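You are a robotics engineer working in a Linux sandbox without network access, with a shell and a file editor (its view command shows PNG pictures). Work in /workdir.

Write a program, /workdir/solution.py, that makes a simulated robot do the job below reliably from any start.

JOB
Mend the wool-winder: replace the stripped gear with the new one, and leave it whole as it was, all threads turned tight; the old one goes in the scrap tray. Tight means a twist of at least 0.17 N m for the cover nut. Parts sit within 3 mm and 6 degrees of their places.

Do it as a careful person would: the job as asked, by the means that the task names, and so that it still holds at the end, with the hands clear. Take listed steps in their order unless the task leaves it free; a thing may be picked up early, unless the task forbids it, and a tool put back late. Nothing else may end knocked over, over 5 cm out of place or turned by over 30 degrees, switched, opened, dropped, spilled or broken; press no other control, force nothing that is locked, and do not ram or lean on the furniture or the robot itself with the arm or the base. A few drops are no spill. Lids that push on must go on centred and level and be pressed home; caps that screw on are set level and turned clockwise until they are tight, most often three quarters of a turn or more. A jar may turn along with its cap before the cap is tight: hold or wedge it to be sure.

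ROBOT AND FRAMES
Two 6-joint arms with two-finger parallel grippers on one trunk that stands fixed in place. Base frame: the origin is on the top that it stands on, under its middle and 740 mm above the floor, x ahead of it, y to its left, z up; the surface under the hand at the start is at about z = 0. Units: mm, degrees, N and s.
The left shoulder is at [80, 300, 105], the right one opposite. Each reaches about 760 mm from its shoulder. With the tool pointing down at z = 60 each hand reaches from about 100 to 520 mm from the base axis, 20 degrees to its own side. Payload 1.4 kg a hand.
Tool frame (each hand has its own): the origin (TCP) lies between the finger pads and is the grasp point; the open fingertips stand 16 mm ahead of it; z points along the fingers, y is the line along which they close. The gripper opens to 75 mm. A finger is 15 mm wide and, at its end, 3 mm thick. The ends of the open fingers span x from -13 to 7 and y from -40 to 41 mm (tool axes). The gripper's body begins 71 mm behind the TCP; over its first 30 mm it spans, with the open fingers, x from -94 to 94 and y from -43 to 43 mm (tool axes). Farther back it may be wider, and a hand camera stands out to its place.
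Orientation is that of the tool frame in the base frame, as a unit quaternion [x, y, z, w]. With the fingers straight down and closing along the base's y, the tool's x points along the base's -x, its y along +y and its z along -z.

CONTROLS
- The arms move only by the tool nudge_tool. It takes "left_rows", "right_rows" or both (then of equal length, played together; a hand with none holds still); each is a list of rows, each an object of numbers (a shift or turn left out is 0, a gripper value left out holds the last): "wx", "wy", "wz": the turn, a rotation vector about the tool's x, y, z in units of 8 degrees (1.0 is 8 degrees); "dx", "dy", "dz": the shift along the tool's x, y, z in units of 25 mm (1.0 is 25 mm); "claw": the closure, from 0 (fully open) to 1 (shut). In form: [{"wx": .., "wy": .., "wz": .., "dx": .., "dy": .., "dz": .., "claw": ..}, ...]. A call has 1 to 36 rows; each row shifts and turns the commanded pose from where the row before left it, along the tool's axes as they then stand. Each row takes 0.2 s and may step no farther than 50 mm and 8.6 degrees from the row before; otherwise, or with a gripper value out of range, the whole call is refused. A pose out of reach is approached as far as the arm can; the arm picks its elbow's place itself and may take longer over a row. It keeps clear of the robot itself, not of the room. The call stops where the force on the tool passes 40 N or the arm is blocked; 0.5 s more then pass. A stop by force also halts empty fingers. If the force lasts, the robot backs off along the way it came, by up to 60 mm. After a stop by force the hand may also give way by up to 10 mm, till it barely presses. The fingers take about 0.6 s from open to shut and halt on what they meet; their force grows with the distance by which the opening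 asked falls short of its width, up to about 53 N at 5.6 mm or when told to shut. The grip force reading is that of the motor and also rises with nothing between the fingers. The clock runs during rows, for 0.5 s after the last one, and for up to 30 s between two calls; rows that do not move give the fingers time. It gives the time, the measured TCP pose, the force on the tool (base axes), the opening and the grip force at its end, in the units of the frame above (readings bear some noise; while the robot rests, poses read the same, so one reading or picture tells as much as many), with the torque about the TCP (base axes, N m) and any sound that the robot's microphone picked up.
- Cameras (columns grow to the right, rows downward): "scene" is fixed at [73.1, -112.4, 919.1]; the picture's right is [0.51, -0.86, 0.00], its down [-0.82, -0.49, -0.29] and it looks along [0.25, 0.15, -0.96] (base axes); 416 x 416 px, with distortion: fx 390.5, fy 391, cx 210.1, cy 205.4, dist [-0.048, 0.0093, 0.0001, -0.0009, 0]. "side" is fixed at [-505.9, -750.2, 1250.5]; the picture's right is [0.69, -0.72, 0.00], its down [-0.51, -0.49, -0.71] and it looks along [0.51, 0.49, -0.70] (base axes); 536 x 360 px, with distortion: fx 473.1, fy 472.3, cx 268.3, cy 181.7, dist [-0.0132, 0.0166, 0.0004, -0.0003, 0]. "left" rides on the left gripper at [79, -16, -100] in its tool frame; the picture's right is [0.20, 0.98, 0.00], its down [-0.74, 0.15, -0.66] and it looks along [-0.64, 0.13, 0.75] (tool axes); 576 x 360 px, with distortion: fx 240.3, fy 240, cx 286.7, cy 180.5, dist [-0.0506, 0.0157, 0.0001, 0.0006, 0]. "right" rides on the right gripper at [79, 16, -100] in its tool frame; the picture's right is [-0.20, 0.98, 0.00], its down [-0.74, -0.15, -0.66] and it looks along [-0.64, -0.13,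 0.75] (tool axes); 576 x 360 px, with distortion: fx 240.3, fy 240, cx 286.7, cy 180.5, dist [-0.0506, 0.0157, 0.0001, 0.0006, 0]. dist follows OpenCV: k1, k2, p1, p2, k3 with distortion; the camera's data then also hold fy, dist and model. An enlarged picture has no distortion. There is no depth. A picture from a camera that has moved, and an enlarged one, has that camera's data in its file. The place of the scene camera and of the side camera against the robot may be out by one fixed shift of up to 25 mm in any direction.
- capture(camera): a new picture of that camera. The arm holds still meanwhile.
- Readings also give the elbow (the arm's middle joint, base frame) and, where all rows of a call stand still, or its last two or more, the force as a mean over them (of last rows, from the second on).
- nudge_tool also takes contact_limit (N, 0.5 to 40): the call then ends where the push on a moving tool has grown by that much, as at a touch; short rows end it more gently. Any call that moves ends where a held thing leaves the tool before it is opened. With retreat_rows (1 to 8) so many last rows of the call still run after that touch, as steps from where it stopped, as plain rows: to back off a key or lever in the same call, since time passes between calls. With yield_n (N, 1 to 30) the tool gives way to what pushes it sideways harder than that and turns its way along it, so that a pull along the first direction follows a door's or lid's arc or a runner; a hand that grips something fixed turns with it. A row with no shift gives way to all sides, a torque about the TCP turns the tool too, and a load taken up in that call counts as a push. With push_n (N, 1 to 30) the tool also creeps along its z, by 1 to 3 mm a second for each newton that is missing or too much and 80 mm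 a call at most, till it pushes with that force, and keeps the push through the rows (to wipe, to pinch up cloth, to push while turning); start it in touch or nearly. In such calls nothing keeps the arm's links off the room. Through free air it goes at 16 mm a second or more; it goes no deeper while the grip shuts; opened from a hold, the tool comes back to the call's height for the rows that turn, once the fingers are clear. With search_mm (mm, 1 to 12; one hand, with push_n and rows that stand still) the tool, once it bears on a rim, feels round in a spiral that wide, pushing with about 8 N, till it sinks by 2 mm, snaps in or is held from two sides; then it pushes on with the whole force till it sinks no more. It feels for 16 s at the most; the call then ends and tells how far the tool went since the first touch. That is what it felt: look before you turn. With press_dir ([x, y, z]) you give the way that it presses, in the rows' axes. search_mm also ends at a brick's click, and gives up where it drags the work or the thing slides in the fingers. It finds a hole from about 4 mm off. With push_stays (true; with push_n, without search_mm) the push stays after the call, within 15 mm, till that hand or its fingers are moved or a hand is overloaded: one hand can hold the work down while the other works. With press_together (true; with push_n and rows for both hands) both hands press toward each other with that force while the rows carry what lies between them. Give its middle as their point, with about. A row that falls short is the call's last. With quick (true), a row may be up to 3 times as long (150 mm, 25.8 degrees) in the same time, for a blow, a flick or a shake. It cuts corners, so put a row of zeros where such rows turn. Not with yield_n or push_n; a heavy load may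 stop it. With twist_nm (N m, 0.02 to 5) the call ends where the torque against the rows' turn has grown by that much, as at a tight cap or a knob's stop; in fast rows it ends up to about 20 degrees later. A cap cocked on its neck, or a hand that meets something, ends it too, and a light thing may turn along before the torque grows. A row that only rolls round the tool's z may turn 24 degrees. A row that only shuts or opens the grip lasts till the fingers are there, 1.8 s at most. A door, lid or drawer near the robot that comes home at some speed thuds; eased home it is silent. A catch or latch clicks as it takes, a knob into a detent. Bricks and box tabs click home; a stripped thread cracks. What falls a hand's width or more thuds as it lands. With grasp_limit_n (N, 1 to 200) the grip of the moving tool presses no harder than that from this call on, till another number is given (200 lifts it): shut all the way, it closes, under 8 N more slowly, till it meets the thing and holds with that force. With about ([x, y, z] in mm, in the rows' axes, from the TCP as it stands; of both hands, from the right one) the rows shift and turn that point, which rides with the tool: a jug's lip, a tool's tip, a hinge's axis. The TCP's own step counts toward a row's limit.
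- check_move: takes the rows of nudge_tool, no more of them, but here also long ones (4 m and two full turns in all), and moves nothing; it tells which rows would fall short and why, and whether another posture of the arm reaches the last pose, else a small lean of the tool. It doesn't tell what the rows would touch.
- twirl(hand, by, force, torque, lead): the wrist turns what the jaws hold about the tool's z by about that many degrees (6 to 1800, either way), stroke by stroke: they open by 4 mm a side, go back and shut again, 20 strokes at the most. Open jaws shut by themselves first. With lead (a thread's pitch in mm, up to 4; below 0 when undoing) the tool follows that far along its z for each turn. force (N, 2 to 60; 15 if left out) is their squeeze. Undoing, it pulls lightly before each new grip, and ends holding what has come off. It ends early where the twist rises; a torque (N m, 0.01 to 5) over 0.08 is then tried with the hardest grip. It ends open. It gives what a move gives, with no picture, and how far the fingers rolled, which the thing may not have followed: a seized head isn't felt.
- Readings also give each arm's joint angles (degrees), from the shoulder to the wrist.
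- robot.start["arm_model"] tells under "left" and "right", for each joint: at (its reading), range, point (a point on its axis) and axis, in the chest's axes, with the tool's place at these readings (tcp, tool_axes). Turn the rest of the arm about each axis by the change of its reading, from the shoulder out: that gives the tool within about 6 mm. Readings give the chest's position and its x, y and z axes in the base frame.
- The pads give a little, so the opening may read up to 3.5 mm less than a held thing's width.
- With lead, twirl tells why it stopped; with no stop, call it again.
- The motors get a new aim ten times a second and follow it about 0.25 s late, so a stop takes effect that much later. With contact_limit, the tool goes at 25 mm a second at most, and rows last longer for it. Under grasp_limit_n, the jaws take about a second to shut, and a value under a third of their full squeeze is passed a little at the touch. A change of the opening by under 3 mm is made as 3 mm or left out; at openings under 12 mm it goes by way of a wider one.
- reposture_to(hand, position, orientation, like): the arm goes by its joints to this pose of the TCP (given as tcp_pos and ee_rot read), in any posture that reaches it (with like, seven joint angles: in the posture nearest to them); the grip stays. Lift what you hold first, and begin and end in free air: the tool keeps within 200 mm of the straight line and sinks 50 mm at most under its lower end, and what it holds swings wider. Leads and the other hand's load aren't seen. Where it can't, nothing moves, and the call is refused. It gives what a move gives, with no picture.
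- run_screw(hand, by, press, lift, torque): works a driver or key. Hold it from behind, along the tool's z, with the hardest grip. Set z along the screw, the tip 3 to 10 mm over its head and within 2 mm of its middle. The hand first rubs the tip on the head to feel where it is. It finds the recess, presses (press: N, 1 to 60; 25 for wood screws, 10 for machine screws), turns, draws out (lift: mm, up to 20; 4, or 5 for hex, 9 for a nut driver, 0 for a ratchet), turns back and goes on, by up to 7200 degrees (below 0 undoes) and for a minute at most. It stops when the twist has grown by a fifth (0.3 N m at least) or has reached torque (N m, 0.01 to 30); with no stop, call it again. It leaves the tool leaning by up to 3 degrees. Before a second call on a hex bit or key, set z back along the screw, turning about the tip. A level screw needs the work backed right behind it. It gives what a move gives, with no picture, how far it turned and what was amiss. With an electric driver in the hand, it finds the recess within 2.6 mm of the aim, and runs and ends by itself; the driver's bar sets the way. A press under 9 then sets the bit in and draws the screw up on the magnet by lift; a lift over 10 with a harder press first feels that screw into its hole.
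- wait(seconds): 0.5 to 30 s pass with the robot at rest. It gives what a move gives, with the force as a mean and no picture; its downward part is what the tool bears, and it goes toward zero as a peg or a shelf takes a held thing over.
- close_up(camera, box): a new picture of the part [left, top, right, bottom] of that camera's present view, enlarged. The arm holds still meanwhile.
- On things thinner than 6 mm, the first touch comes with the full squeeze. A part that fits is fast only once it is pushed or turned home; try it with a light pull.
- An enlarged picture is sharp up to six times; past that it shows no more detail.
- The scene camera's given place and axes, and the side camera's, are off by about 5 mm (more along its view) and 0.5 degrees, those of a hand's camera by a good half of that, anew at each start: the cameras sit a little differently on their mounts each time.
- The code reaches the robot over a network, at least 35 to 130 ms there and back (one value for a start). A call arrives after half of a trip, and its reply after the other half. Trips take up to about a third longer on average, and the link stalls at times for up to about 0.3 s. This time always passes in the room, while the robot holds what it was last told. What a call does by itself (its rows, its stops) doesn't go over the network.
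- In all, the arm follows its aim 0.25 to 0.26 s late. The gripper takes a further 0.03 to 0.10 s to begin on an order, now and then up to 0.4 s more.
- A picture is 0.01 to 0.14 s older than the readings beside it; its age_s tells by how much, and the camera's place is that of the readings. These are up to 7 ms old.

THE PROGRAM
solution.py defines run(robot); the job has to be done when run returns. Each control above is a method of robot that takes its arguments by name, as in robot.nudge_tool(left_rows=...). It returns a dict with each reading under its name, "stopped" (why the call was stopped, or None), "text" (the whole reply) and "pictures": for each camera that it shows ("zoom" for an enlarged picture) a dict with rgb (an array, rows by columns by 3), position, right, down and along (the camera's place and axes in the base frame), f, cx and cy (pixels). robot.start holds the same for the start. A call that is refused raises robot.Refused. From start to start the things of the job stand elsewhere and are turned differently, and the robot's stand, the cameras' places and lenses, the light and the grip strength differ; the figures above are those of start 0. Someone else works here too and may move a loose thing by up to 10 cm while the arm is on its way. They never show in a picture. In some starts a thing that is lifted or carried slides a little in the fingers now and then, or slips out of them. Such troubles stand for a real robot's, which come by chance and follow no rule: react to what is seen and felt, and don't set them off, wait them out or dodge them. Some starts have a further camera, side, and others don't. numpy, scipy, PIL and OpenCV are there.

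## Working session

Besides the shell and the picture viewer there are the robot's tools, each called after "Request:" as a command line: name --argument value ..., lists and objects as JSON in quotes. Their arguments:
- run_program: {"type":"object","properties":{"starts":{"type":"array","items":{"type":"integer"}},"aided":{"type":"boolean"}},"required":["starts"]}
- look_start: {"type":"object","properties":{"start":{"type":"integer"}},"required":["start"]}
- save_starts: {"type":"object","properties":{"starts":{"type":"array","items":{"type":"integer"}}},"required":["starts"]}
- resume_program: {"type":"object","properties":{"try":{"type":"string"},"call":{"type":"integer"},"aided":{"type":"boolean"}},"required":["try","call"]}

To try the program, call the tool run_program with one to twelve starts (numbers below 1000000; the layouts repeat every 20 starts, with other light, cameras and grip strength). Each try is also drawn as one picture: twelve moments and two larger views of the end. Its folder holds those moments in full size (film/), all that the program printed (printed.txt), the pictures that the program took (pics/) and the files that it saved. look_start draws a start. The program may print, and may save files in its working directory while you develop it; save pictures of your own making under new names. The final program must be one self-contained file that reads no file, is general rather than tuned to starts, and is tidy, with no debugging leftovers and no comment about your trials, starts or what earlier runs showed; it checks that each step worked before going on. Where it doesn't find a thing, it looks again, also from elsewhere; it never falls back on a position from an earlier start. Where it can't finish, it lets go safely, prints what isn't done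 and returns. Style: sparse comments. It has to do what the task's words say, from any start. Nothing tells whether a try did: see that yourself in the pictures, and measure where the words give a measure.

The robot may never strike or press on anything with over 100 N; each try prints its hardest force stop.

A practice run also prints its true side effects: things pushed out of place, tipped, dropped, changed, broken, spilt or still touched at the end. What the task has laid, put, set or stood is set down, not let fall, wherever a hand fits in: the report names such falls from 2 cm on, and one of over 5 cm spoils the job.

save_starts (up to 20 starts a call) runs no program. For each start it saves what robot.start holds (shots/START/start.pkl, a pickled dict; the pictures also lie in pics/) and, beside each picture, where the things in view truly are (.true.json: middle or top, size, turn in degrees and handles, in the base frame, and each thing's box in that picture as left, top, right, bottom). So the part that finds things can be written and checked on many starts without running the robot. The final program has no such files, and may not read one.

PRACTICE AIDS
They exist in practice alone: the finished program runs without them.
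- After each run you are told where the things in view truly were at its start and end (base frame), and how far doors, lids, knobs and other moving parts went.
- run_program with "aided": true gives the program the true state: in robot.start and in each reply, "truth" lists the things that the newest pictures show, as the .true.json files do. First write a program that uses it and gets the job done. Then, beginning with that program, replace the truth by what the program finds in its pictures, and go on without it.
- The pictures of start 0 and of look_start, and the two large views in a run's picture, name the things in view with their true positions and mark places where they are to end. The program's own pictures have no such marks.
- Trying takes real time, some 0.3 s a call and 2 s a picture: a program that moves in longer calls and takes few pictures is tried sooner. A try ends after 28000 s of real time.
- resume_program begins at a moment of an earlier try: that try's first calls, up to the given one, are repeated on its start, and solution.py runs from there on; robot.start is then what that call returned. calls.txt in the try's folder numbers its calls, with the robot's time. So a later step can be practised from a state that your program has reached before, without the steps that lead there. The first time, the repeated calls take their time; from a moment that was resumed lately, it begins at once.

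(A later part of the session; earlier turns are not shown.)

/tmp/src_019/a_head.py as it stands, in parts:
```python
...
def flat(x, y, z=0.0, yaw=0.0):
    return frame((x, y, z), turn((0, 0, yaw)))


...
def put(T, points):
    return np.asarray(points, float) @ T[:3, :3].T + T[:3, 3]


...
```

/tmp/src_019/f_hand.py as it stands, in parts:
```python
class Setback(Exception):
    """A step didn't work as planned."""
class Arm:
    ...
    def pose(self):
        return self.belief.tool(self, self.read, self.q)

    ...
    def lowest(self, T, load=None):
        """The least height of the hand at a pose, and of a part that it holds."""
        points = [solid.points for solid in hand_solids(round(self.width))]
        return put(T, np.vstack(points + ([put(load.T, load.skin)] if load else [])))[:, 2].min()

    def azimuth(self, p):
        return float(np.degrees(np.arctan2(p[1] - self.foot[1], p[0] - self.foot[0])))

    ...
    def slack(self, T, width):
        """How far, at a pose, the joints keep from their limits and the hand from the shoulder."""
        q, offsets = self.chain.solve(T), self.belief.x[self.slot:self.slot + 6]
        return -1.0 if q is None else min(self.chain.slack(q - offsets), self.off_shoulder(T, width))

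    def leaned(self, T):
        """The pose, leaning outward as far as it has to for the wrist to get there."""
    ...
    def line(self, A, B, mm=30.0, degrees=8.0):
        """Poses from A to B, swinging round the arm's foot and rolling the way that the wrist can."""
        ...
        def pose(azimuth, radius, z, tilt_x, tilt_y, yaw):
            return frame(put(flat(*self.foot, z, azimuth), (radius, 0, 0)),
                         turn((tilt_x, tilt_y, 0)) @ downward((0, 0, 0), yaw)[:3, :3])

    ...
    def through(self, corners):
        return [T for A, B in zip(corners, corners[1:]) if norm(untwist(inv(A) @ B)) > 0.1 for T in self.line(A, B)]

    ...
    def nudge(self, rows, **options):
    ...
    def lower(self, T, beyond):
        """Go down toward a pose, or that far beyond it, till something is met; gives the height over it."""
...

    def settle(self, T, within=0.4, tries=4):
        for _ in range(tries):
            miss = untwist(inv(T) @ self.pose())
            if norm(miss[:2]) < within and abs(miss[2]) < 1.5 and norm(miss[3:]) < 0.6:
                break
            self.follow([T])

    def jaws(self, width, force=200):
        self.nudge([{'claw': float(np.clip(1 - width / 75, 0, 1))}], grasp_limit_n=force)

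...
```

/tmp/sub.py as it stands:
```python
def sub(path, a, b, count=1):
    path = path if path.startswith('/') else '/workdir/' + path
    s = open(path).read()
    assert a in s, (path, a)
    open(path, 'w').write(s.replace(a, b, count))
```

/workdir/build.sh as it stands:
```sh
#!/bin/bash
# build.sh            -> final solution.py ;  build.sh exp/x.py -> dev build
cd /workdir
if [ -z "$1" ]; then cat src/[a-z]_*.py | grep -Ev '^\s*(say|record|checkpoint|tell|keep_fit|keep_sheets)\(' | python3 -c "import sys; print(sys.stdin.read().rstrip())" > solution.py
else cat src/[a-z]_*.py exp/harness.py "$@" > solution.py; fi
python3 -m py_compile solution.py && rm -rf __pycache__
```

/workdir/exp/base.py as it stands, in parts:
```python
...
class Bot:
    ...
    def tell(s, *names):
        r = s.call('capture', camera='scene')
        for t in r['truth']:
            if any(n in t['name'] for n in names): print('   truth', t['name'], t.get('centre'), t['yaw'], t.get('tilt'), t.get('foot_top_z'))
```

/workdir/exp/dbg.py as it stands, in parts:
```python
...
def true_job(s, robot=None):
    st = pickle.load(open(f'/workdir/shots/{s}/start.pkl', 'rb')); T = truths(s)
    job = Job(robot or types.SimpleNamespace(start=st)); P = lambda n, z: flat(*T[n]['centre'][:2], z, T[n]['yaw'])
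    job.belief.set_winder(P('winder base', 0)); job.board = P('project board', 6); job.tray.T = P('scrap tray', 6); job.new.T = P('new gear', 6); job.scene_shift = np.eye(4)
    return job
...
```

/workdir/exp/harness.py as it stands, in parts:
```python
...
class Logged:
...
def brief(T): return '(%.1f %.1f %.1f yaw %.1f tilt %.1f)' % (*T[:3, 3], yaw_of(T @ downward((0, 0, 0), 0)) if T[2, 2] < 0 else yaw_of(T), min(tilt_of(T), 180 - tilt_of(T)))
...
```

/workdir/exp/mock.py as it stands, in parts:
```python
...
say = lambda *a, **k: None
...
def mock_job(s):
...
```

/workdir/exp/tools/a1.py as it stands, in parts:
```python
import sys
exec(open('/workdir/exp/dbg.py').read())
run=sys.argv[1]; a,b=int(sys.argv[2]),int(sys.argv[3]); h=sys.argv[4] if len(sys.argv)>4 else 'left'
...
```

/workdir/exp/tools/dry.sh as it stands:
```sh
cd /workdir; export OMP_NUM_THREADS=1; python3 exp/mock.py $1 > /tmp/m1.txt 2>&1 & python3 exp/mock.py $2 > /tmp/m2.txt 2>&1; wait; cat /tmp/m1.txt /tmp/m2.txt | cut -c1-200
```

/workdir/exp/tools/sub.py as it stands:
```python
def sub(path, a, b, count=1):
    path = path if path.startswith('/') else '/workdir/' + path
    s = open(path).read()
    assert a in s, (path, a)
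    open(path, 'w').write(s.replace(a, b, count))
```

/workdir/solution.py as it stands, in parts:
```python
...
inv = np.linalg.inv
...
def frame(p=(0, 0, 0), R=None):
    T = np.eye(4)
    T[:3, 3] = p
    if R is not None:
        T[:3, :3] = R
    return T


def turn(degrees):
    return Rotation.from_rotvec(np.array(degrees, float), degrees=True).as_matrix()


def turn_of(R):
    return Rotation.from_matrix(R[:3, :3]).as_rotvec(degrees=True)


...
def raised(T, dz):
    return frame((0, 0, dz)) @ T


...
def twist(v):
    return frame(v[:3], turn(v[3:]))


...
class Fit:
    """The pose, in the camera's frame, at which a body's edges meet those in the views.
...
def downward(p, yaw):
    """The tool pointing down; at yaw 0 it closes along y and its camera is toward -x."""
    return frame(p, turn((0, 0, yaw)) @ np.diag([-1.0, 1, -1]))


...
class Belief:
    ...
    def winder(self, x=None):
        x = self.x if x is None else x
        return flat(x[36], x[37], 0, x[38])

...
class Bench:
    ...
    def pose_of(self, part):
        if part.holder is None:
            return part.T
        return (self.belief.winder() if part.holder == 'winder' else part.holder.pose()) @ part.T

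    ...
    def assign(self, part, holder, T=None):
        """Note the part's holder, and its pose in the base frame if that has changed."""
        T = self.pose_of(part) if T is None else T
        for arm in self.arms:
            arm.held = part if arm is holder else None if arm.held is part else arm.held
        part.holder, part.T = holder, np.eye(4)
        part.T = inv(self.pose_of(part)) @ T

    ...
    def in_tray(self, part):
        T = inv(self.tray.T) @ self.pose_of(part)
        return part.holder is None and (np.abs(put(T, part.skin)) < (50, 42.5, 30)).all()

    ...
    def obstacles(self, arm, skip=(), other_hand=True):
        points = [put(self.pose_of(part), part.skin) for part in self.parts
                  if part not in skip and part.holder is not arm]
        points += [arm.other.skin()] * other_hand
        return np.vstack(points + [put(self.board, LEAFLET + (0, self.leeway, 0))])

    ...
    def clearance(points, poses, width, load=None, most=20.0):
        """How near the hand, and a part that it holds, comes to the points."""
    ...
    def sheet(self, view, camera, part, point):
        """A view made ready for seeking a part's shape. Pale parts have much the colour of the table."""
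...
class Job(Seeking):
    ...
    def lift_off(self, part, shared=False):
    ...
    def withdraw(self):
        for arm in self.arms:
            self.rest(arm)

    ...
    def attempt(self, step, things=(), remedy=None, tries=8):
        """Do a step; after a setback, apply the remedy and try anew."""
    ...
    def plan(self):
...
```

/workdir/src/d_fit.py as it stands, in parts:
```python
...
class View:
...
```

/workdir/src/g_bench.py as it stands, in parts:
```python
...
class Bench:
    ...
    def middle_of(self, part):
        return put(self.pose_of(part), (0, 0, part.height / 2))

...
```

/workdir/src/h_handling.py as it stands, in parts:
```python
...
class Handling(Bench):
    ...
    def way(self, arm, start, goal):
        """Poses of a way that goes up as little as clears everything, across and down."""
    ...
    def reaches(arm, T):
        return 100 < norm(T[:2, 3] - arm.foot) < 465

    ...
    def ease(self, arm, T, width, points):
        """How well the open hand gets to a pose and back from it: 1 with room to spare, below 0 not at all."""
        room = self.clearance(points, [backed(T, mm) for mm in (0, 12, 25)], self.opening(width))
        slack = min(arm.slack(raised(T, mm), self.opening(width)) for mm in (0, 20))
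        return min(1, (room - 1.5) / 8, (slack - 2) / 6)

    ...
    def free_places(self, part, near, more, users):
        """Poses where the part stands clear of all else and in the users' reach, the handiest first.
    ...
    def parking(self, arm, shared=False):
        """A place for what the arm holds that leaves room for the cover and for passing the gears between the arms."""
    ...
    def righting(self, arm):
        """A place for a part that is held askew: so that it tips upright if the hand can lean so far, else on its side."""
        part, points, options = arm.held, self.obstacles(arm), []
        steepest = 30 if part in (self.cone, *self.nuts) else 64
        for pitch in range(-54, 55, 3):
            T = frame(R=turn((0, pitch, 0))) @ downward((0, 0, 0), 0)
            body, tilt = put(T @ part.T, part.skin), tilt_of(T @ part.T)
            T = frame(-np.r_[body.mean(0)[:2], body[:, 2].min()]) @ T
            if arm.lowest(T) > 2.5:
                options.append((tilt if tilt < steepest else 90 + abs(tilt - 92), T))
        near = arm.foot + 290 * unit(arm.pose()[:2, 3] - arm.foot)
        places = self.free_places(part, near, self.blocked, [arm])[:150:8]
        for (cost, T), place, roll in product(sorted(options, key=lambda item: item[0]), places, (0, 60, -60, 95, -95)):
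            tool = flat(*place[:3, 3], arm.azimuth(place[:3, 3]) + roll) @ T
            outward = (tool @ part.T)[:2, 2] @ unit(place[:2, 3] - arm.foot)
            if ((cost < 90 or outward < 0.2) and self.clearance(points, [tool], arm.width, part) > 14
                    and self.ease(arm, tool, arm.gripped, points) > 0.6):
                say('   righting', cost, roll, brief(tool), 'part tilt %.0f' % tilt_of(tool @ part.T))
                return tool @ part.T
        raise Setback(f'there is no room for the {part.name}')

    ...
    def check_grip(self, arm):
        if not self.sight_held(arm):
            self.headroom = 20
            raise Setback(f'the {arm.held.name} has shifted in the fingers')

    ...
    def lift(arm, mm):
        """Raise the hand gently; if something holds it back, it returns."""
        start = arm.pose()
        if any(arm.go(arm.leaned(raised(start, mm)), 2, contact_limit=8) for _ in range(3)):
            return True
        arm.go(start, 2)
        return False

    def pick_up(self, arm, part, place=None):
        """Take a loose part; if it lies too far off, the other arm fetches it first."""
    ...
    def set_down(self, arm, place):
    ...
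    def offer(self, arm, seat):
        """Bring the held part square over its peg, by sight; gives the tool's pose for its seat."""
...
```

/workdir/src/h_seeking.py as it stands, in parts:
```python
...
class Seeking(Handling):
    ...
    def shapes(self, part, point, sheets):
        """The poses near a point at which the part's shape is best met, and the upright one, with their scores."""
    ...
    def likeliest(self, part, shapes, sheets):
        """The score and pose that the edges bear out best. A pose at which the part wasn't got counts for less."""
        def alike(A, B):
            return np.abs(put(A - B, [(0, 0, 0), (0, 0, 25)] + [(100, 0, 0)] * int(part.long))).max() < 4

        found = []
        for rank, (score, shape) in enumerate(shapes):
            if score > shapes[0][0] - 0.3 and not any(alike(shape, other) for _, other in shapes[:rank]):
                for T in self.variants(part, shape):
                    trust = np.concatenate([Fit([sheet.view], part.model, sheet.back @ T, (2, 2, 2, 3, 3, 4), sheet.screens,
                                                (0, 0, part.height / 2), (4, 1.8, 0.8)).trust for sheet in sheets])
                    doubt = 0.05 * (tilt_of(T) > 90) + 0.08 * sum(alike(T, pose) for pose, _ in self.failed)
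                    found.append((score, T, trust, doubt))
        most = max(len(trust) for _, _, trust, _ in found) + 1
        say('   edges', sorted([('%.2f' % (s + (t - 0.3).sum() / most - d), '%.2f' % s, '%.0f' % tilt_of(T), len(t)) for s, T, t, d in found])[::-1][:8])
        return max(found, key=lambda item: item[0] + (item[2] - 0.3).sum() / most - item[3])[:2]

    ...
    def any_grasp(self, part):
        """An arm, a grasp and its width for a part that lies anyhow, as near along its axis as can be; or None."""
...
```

```bash
cd /workdir; cat > /tmp/ed10.py <<'EOF'
exec(open('/tmp/sub.py').read())
sub('src/h_handling.py', "A place for a part that is held askew: so that it tips upright if the hand can lean so far, else on its side.", "A place for a part held askew: such that it tips upright if the hand can lean so far, else on its side.")
sub('src/h_seeking.py', """        found = []
        for rank, (score, shape) in enumerate(shapes):""", """        def trust_in(T, sheet):
            return Fit([sheet.view], part.model, sheet.back @ T, (2, 2, 2, 3, 3, 4), sheet.screens,
                       (0, 0, part.height / 2), (4, 1.8, 0.8)).trust

        found = []
        for rank, (score, shape) in enumerate(shapes):""")
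sub('src/h_seeking.py', """                    trust = np.concatenate([Fit([sheet.view], part.model, sheet.back @ T, (2, 2, 2, 3, 3, 4), sheet.screens,
                                                (0, 0, part.height / 2), (4, 1.8, 0.8)).trust for sheet in sheets])
""", "")
sub('src/h_seeking.py', "found.append((score, T, trust, doubt))", "found.append((score, T, np.concatenate([trust_in(T, sheet) for sheet in sheets]), doubt))")
sub('src/f_hand.py', """    def settle(self, T, within""", """    def feel_round(self):
        \"\"\"Bearing on a rim, feel for the hole.\"\"\"
        self.nudge([{'dz': 0.0}] * 2, push_n=5, search_mm=5)

    def settle(self, T, within""")
EOF
python3 /tmp/ed10.py; cat > exp/e10.py <<'EOF'


# practice only: cover insertions from deliberate offsets, then deliberate drops
class Clumsy(Job):
    def cover_tests(self):
        arm, part = self.left, self.cover
        self.pick_up(arm, part, self.belief.winder() @ part.seat)
        for r in self.rng.permutation([2.0, 2.6, 3.2, 3.8])[:3]:
            T = self.offer(arm, part.seat)
            a = self.rng.uniform(0, 2 * np.pi)
            off = np.array([r * np.cos(a), r * np.sin(a), 0, 0, 0, self.rng.normal(0, 0.4)])
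            T2 = self.belief.winder() @ part.seat @ twist(off) @ inv(part.T)
            arm.settle(raised(T2, 19.5), 0.3)
            say('TEST offset', off, 'n', self.robot.n)
            h = arm.lower(T2, 2)
            for k in range(3):
                if h < 3: break
                t = self.robot.t; arm.feel_round()
                say('   felt %.1f s' % (self.robot.t - t), (arm.pose() - T)[:3, 3], turn_of(arm.pose() @ inv(T)), arm.force, [l for l in self.robot.last['text'].split('\n') if not l.startswith(('left_', 'right_', 'chest', 'time'))])
                h = arm.lower(raised(arm.pose(), (T - arm.pose())[2, 3]), 2)
            say('RESULT %.1f' % h, (arm.pose() - T)[:3, 3]); tell(self, 'base', 'gear cover')
            if not self.lift(arm, 22 - h): raise Setback('sticks')
            self.check_grip(arm)
        self.set_down(arm, self.parking(arm))

    def drop(self, part):
        arm = self.left if self.reaches(self.left, part.T) else self.right
        self.pick_up(arm, part)
        places = self.free_places(part, self.belief.winder()[:2, 3] + self.rng.normal(0, 90, 2), [], [arm])
        goal = raised(places[0] @ inv(part.T), 18)
        if part is self.old and arm is self.right and self.rng.random() < 0.5:
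            goal = frame(np.r_[self.tray.T[:2, 3], 70], goal[:3, :3])
        goal = frame(goal[:3, 3], downward((0, 0, 0), arm.azimuth(goal[:3, 3]) + self.rng.uniform(-80, 80))[:3, :3]) if not part.long else goal
        poses = [arm.leaned(T) for T in self.way(arm, arm.pose(), goal)]
        tumble = self.rng.random() < (0.6 if part is self.wheel else 0.4) and not part.long
        if tumble:
            pitch = self.rng.choice([-1, 1]) * self.rng.uniform(25, 50)
            tilted = [raised(goal, dz) @ frame(R=turn((0, pitch, 0))) for dz in (self.rng.uniform(15, 45), 50, 70)]
            tilted = [T for T in tilted if arm.lowest(T) > 15 and self.clearance(self.obstacles(arm), arm.line(raised(goal, (T - goal)[2, 3]), T), 75, part) > 8 and arm.slack(T, 75) > 4]
            if tilted: poses += arm.through([goal, raised(goal, (tilted[0] - goal)[2, 3]), tilted[0]])
        else:
            poses = poses[:int(self.rng.uniform(0.25, 0.9) * len(poses)) + 1]
        rows = arm.rows(poses)
        rows[-1] = dict(rows[-1], claw=float(np.clip(1 - (arm.gripped + 14) / 75, 0, 1)))
        arm.nudge(rows + [{'dz': 0.0}])
        say('DROP', part.name, 'n', self.robot.n, brief(self.pose_of(part)), 'tumble' * tumble)
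        arm.jaws(0)
        raise Setback('not dropped')

    def recovered(self, part):
        say('RECOVERED', part.name); tell(self, part.name)


def run(robot):
    job = Clumsy(Logged(robot)); t0 = time.time()
    job.rng = np.random.default_rng(int(np.asarray(robot.start['pictures']['left']['rgb']).sum()))
    steps = job.plan()
    for s in steps[:6]:
        if not job.attempt(s[1], s[2:], job.recover, 4): return
    if not job.attempt(job.cover_tests, tries=1) and not job.attempt(job.recover, tries=4): return
    if not job.attempt(job.lift_off, [job.cover], job.recover, 3): return
    if not job.attempt(steps[6][1], steps[6][2:], job.recover, 4): return
    t1 = time.time()
    order = [job.wheel, job.new, job.old, job.cone, job.wheel, job.new, job.nuts[0], job.old, job.cover, job.wheel, job.new, job.cone]
    shift = int(job.rng.integers(4))
    for part in order[shift:] + order[:shift]:
        if time.time() - t1 > 65 * 60: break
        if getattr(part, 'gone', False) or job.in_tray(part) or part.holder == 'winder': continue
        job.attempt(job.drop, [part], tries=1)
        def recover(part): job.recover(); job.recovered(part)
        if not job.attempt(recover, [part], tries=5):
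            say('GAVE UP', part.name)
            if not job.attempt(job.free_hands, tries=2): return
            for p in job.parts:
                if p.lost: p.lost, p.gone = False, True
    job.attempt(job.withdraw, (), job.free_hands, 2)
print = lambda *a, _p=print, **k: _p(*a, **k) if 'file' in k else None
EOF
./build.sh exp/e10.py; python3 /tmp/lint.py solution.py | tail -2; timeout 500 bash /tmp/dry.sh "0 9" "2 11"; cat > /tmp/t10.py <<'EOF'
import sys; sys.argv = sys.argv[:1]
exec(open('/workdir/exp/mock.py').read())
exec(open('/workdir/exp/e10.py').read().split('def run(')[0])
job = mock_job(3); job.__class__ = Clumsy; job.rng = np.random.default_rng(1); job.withdraw()
for what, step, *things in job.plan()[1:6]: step(*things)
job.cover_tests(); job.lift_off(job.old, True)
for part in [job.wheel, job.new, job.old, job.cone, job.wheel, job.nuts[0], job.cover, job.wheel]:
    T = part.T
    try: job.drop(part)
    except Setback as e: print(part.name, e, brief(job.pose_of(part)))
    job.assign(part, None, T); job.withdraw()
print(job.robot.notes)
EOF
python3 /tmp/t10.py
```

```text
unused attr {'log', 'gone'}
undefined {'cam', '_p', 'names'}
0 calls 572 t 1082 cpu 25 cone(370,372) wheel(250,338) nut(393,288) nut(416,215) cover(270,98) gear(232,-22) gear(373,-235)
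    high {'conec': 68, 'wheelh': 76, 'nutc': 86, 'coverc': 70, 'gears': 67, 'gearn': 68} foot 167
9 calls 508 t 1036 cpu 27 cone(360,12) wheel(364,468) nut(253,388) nut(277,39) cover(368,228) gear(227,-19) gear(166,-118)
    high {'conec': 107, 'wheelh': 76, 'nutc': 94, 'coverc': 70, 'gears': 107, 'gearn': 107} foot 191
2 calls 508 t 1033 cpu 26 cone(226,244) wheel(418,264) nut(323,290) nut(212,124) cover(379,61) gear(269,-69) gear(196,-122)
    high {'conec': 84, 'wheelh': 68, 'nutc': 68, 'coverc': 109, 'gears': 106, 'gearn': 107} foot 151
11 calls 456 t 990 cpu 24 cone(228,270) wheel(321,403) nut(383,320) nut(205,197) cover(339,92) gear(221,-30) gear(324,-255)
    high {'conec': 68, 'wheelh': 76, 'nutc': 68, 'coverc': 110, 'gears': 107, 'gearn': 68} foot 146
hand wheel not dropped (407.0 199.5 24.0 yaw 24.4 tilt 0.0)
new gear not dropped (398.9 -71.2 78.1 yaw -100.9 tilt 31.6)
stripped gear not dropped (382.1 131.1 66.0 yaw -122.7 tilt 0.5)
cone not dropped (230.6 307.0 24.0 yaw -118.9 tilt 0.0)
hand wheel not dropped (407.4 199.4 89.0 yaw 28.1 tilt 1.9)
cover nut not dropped (401.5 43.6 24.0 yaw 6.6 tilt 0.0)
cover not dropped (223.2 91.9 24.0 yaw -86.8 tilt 0.0)
hand wheel not dropped (407.6 201.2 120.0 yaw 31.2 tilt 3.0)
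[' hands 7', ' hands 7', ' hands 6', ' hands 7', ' left clearance -2.9 at (397.0 259.9 52.4 yaw -87.0 tilt 0.0)(407.0 199.5 41.5 yaw 24.4 tilt 0.0)[]', ' left load clearance -2.9 at (397.0 259.9 52.4 yaw -87.0 tilt 0.0)(407.0 199.5 41.5 yaw 24.4 tilt 0.0)', ' left clearance -0.5 at (407.0 199.5 54.0 yaw 24.4 tilt 0.6)(210.0 490.0 150.0 yaw 50.0 tilt 0.0)[]', ' left clearance -0.6 at (313.9 286.8 46.0 yaw 1.3 tilt 0.0)(401.5 43.6 45.0 yaw -43.4 tilt 0.0)[]', ' left load clearance -0.6 at (313.9 286.8 46.0 yaw 1.3 tilt 0.0)(401.5 43.6 45.0 yaw -43.4 tilt 0.0)']
```

```bash
cd /workdir; python3 - <<'EOF'
exec(open('/tmp/sub.py').read())
sub('exp/e10.py', """        goal = frame(goal[:3, 3], downward((0, 0, 0), arm.azimuth(goal[:3, 3]) + self.rng.uniform(-80, 80))[:3, :3]) if not part.long else goal
""", """        if not part.long:
            goals = [downward(goal[:3, 3], arm.azimuth(goal[:3, 3]) + a) for a in self.rng.uniform(-80, 80, 6)]
            goal = max(goals, key=lambda T: self.ease(arm, T, part.width, self.obstacles(arm)))
""")
EOF
cat > /tmp/t11.py <<'EOF'
exec(open('/workdir/exp/dbg.py').read())
job = true_job(0); st = job.robot.start
for part, cams in ((job.new, ('right', 'scene')), (job.wheel, ('left', 'scene')), (job.cover, ('left', 'scene')), (job.nuts[0], ('left', 'scene')), (job.cone, ('left', 'scene'))):
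    T = job.pose_of(part); job.assign(part, None); point = job.middle_of(part); t0 = time.time()
    sheets = [job.sheet(View(st['pictures'][c]), View(st['pictures'][c]).T, part, point) for c in cams]
    s, P = job.likeliest(part, job.shapes(part, point, sheets), sheets)
    print(part.name, brief(T), s, brief(P), time.time() - t0)
# an upside-down wheel
job = true_job(0); job.left.read = downward((210, 490, 150), 50); job.right.read = downward((210, -490, 150), -50)
for yaw in range(0, 360, 45):
    w = job.wheel; T = flat(230, 330, 0, yaw) @ frame(R=turn((0, 148, 0))); T = raised(T, 6 - put(T, w.skin)[:, 2].min())
    job.assign(w, None, T); w.lost = True; g = job.any_grasp(w)
    if g is None: print(yaw, None); continue
    arm, grasp, width = g; arm.held, w.holder, w.T, arm.gripped, arm.width = w, arm, inv(grasp), 53, 53
    print(yaw, 'handle z %.1f' % put(T, (-18, 0, 37.6))[2], 'grasp', brief(T @ grasp), end=' '); job.righting(arm); arm.width = 75
EOF
python3 /tmp/t11.py 2>&1 | cut -c1-330
```

```text
   shapes [('0.87', '(227.9 -154.3 6.8 yaw -103.0 tilt 0.0)', '0'), ('0.89', '(225.3 -152.5 11.1 yaw -104.1 tilt 16.2)', '16'), ('0.88', '(226.2 -154.7 10.8 yaw -103.0 tilt 14.4)', '14'), ('0.88', '(228.1 -153.6 15.2 yaw -99.0 tilt 28.9)', '29'), ('0.88', '(227.1 -152.6 11.2 yaw -105.3 tilt 17.8)', '18')]
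   edges [('1.04', '0.88', '29', 155), ('1.04', '0.88', '29', 154), ('1.04', '0.88', '29', 154), ('1.03', '0.89', '16', 155), ('1.03', '0.88', '18', 155), ('1.03', '0.88', '18', 154), ('1.02', '0.87', '0', 150), ('1.01', '0.89', '16', 156)]
new gear (222.0 -159.0 6.0 yaw -103.0 tilt 0.0) 0.8796738386154175 (228.1 -153.6 15.2 yaw -94.0 tilt 28.9) 2.185267448425293
   shapes [('0.65', '(332.4 227.2 8.0 yaw -67.0 tilt 0.0)', '0'), ('0.69', '(338.6 228.1 29.1 yaw -64.3 tilt 63.2)', '63'), ('0.68', '(337.7 228.1 29.6 yaw -81.3 tilt 61.2)', '61'), ('0.68', '(337.8 226.8 29.1 yaw -66.8 tilt 57.8)', '58'), ('0.66', '(333.1 225.7 13.3 yaw -66.3 tilt 15.2)', '15')]
   edges [('0.66', '0.69', '63', 38), ('0.66', '0.69', '63', 34), ('0.66', '0.69', '63', 32), ('0.65', '0.69', '63', 37), ('0.65', '0.69', '63', 36), ('0.65', '0.69', '63', 36), ('0.65', '0.69', '63', 35), ('0.65', '0.69', '63', 34)]
hand wheel (316.6 207.0 46.4 yaw -67.0 tilt 0.0) 0.6892322897911072 (338.6 228.1 29.1 yaw 50.0 tilt 63.2) 3.583153009414673
   shapes [('0.57', '(352.3 184.5 7.3 yaw -67.0 tilt 0.0)', '0'), ('0.62', '(352.1 183.2 15.7 yaw -67.4 tilt 14.8)', '15'), ('0.62', '(352.6 182.1 18.1 yaw -67.4 tilt 17.3)', '17'), ('0.58', '(351.1 185.3 17.3 yaw -65.5 tilt 5.5)', '5'), ('0.49', '(335.6 148.1 72.3 yaw -77.5 tilt 38.7)', '39')]
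   edges [('0.81', '0.62', '17', 62), ('0.81', '0.62', '15', 58), ('0.78', '0.58', '5', 54), ('0.64', '0.49', '39', 24), ('0.55', '0.57', '0', 5)]
cover (331.1 172.9 39.4 yaw -67.0 tilt 0.0) 0.6159278750419617 (352.1 183.2 15.7 yaw -67.4 tilt 14.8) 3.2997655868530273
   shapes [('0.70', '(317.3 281.4 3.3 yaw -67.0 tilt 0.0)', '0'), ('0.73', '(312.3 283.6 11.0 yaw -64.5 tilt 31.0)', '31'), ('0.70', '(314.1 286.9 17.1 yaw -66.5 tilt 78.0)', '78'), ('0.73', '(316.3 285.3 8.7 yaw -68.1 tilt 28.6)', '29'), ('0.70', '(305.8 274.7 12.9 yaw -64.6 tilt 41.5)', '42')]
   edges [('0.73', '0.73', '31', 0), ('0.73', '0.73', '31', 0), ('0.73', '0.73', '31', 0), ('0.73', '0.73', '29', 0), ('0.73', '0.73', '29', 0), ('0.73', '0.73', '29', 0), ('0.70', '0.70', '78', 0), ('0.70', '0.70', '78', 0)]
cover nut (295.5 256.7 44.4 yaw -67.0 tilt 0.0) 0.7328140735626221 (316.3 285.3 8.7 yaw -68.1 tilt 28.6) 1.4528679847717285
   shapes [('0.75', '(361.9 155.3 7.5 yaw -67.0 tilt 0.0)', '0'), ('0.76', '(363.7 161.7 11.9 yaw -67.0 tilt 7.1)', '7'), ('0.76', '(344.7 138.6 65.4 yaw 148.5 tilt 49.6)', '130'), ('0.76', '(348.1 143.3 61.6 yaw 129.3 tilt 51.7)', '128'), ('0.61', '(347.1 153.1 81.2 yaw -113.0 tilt 18.0)', '162')]
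   edges [('0.77', '0.76', '130', 56), ('0.74', '0.76', '7', 53), ('0.74', '0.75', '0', 45), ('0.70', '0.76', '128', 59), ('0.61', '0.61', '162', 36)]
cone (345.9 138.0 46.4 yaw -67.0 tilt 0.0) 0.7595177888870239 (344.7 138.6 65.4 yaw 148.5 tilt 49.6) 0.8139567375183105
0 handle z 8.8 grasp (239.3 331.6 33.1 yaw 6.9 tilt 33.8)    righting 91.0 95 (246.9 526.3 35.9 yaw 146.8 tilt 24.0) part tilt 91
45 handle z 8.8 grasp (235.9 338.2 32.6 yaw 51.7 tilt 38.7)    righting 58.99999999999999 0 (235.2 523.2 32.6 yaw 51.8 tilt 51.0) part tilt 59
90 handle z 8.8 grasp (230.0 340.8 32.1 yaw 90.0 tilt 43.0)    righting 54.00000000000001 0 (235.6 523.2 32.0 yaw 51.8 tilt 51.0) part tilt 54
135 handle z 8.8 grasp (221.9 338.1 31.5 yaw -45.0 tilt 48.0)    righting 54.99999999999999 95 (234.1 535.0 32.9 yaw 146.8 tilt 45.0) part tilt 55
180 handle z 8.8 grasp (224.1 332.4 34.3 yaw -15.8 tilt 17.9)    righting 90.99999999999999 95 (232.7 535.2 34.6 yaw 146.8 tilt 42.0) part tilt 93
225 handle z 8.8 grasp (221.9 321.9 31.5 yaw 45.0 tilt 48.0)    righting 54.99999999999999 -95 (241.2 -258.0 38.9 yaw -79.3 tilt 45.0) part tilt 55
270 handle z 8.8 grasp (230.0 319.9 32.6 yaw 90.0 tilt 38.0)    righting 90.00000000000001 0 (244.9 535.2 36.5 yaw 51.8 tilt 18.0) part tilt 92
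315 handle z 8.8 grasp (235.0 325.0 34.3 yaw -45.0 tilt 18.0)    righting 90.99999999999999 95 (354.3 485.3 34.8 yaw 128.7 tilt 39.0) part tilt 91
```

```bash
cd /workdir; python3 - <<'EOF'
exec(open('/tmp/sub.py').read())
sub('src/h_handling.py', "        steepest = 30 if part in (self.cone, *self.nuts) else 64\n", "        steepest, lying = 30 if part in (self.cone, *self.nuts) else 64, 148 if part is self.wheel else 92\n")
sub('src/h_handling.py', "90 + abs(tilt - 92)", "90 + abs(tilt - lying)")
sub('src/h_handling.py', "such that it tips upright if the hand can lean so far, else on its side.", "such that it tips upright if the hand can lean so far, else lying handier.")
EOF
./build.sh exp/e10.py; awk 'length>120' src/*.py | grep -v "say("
```

```text
(no output)
```

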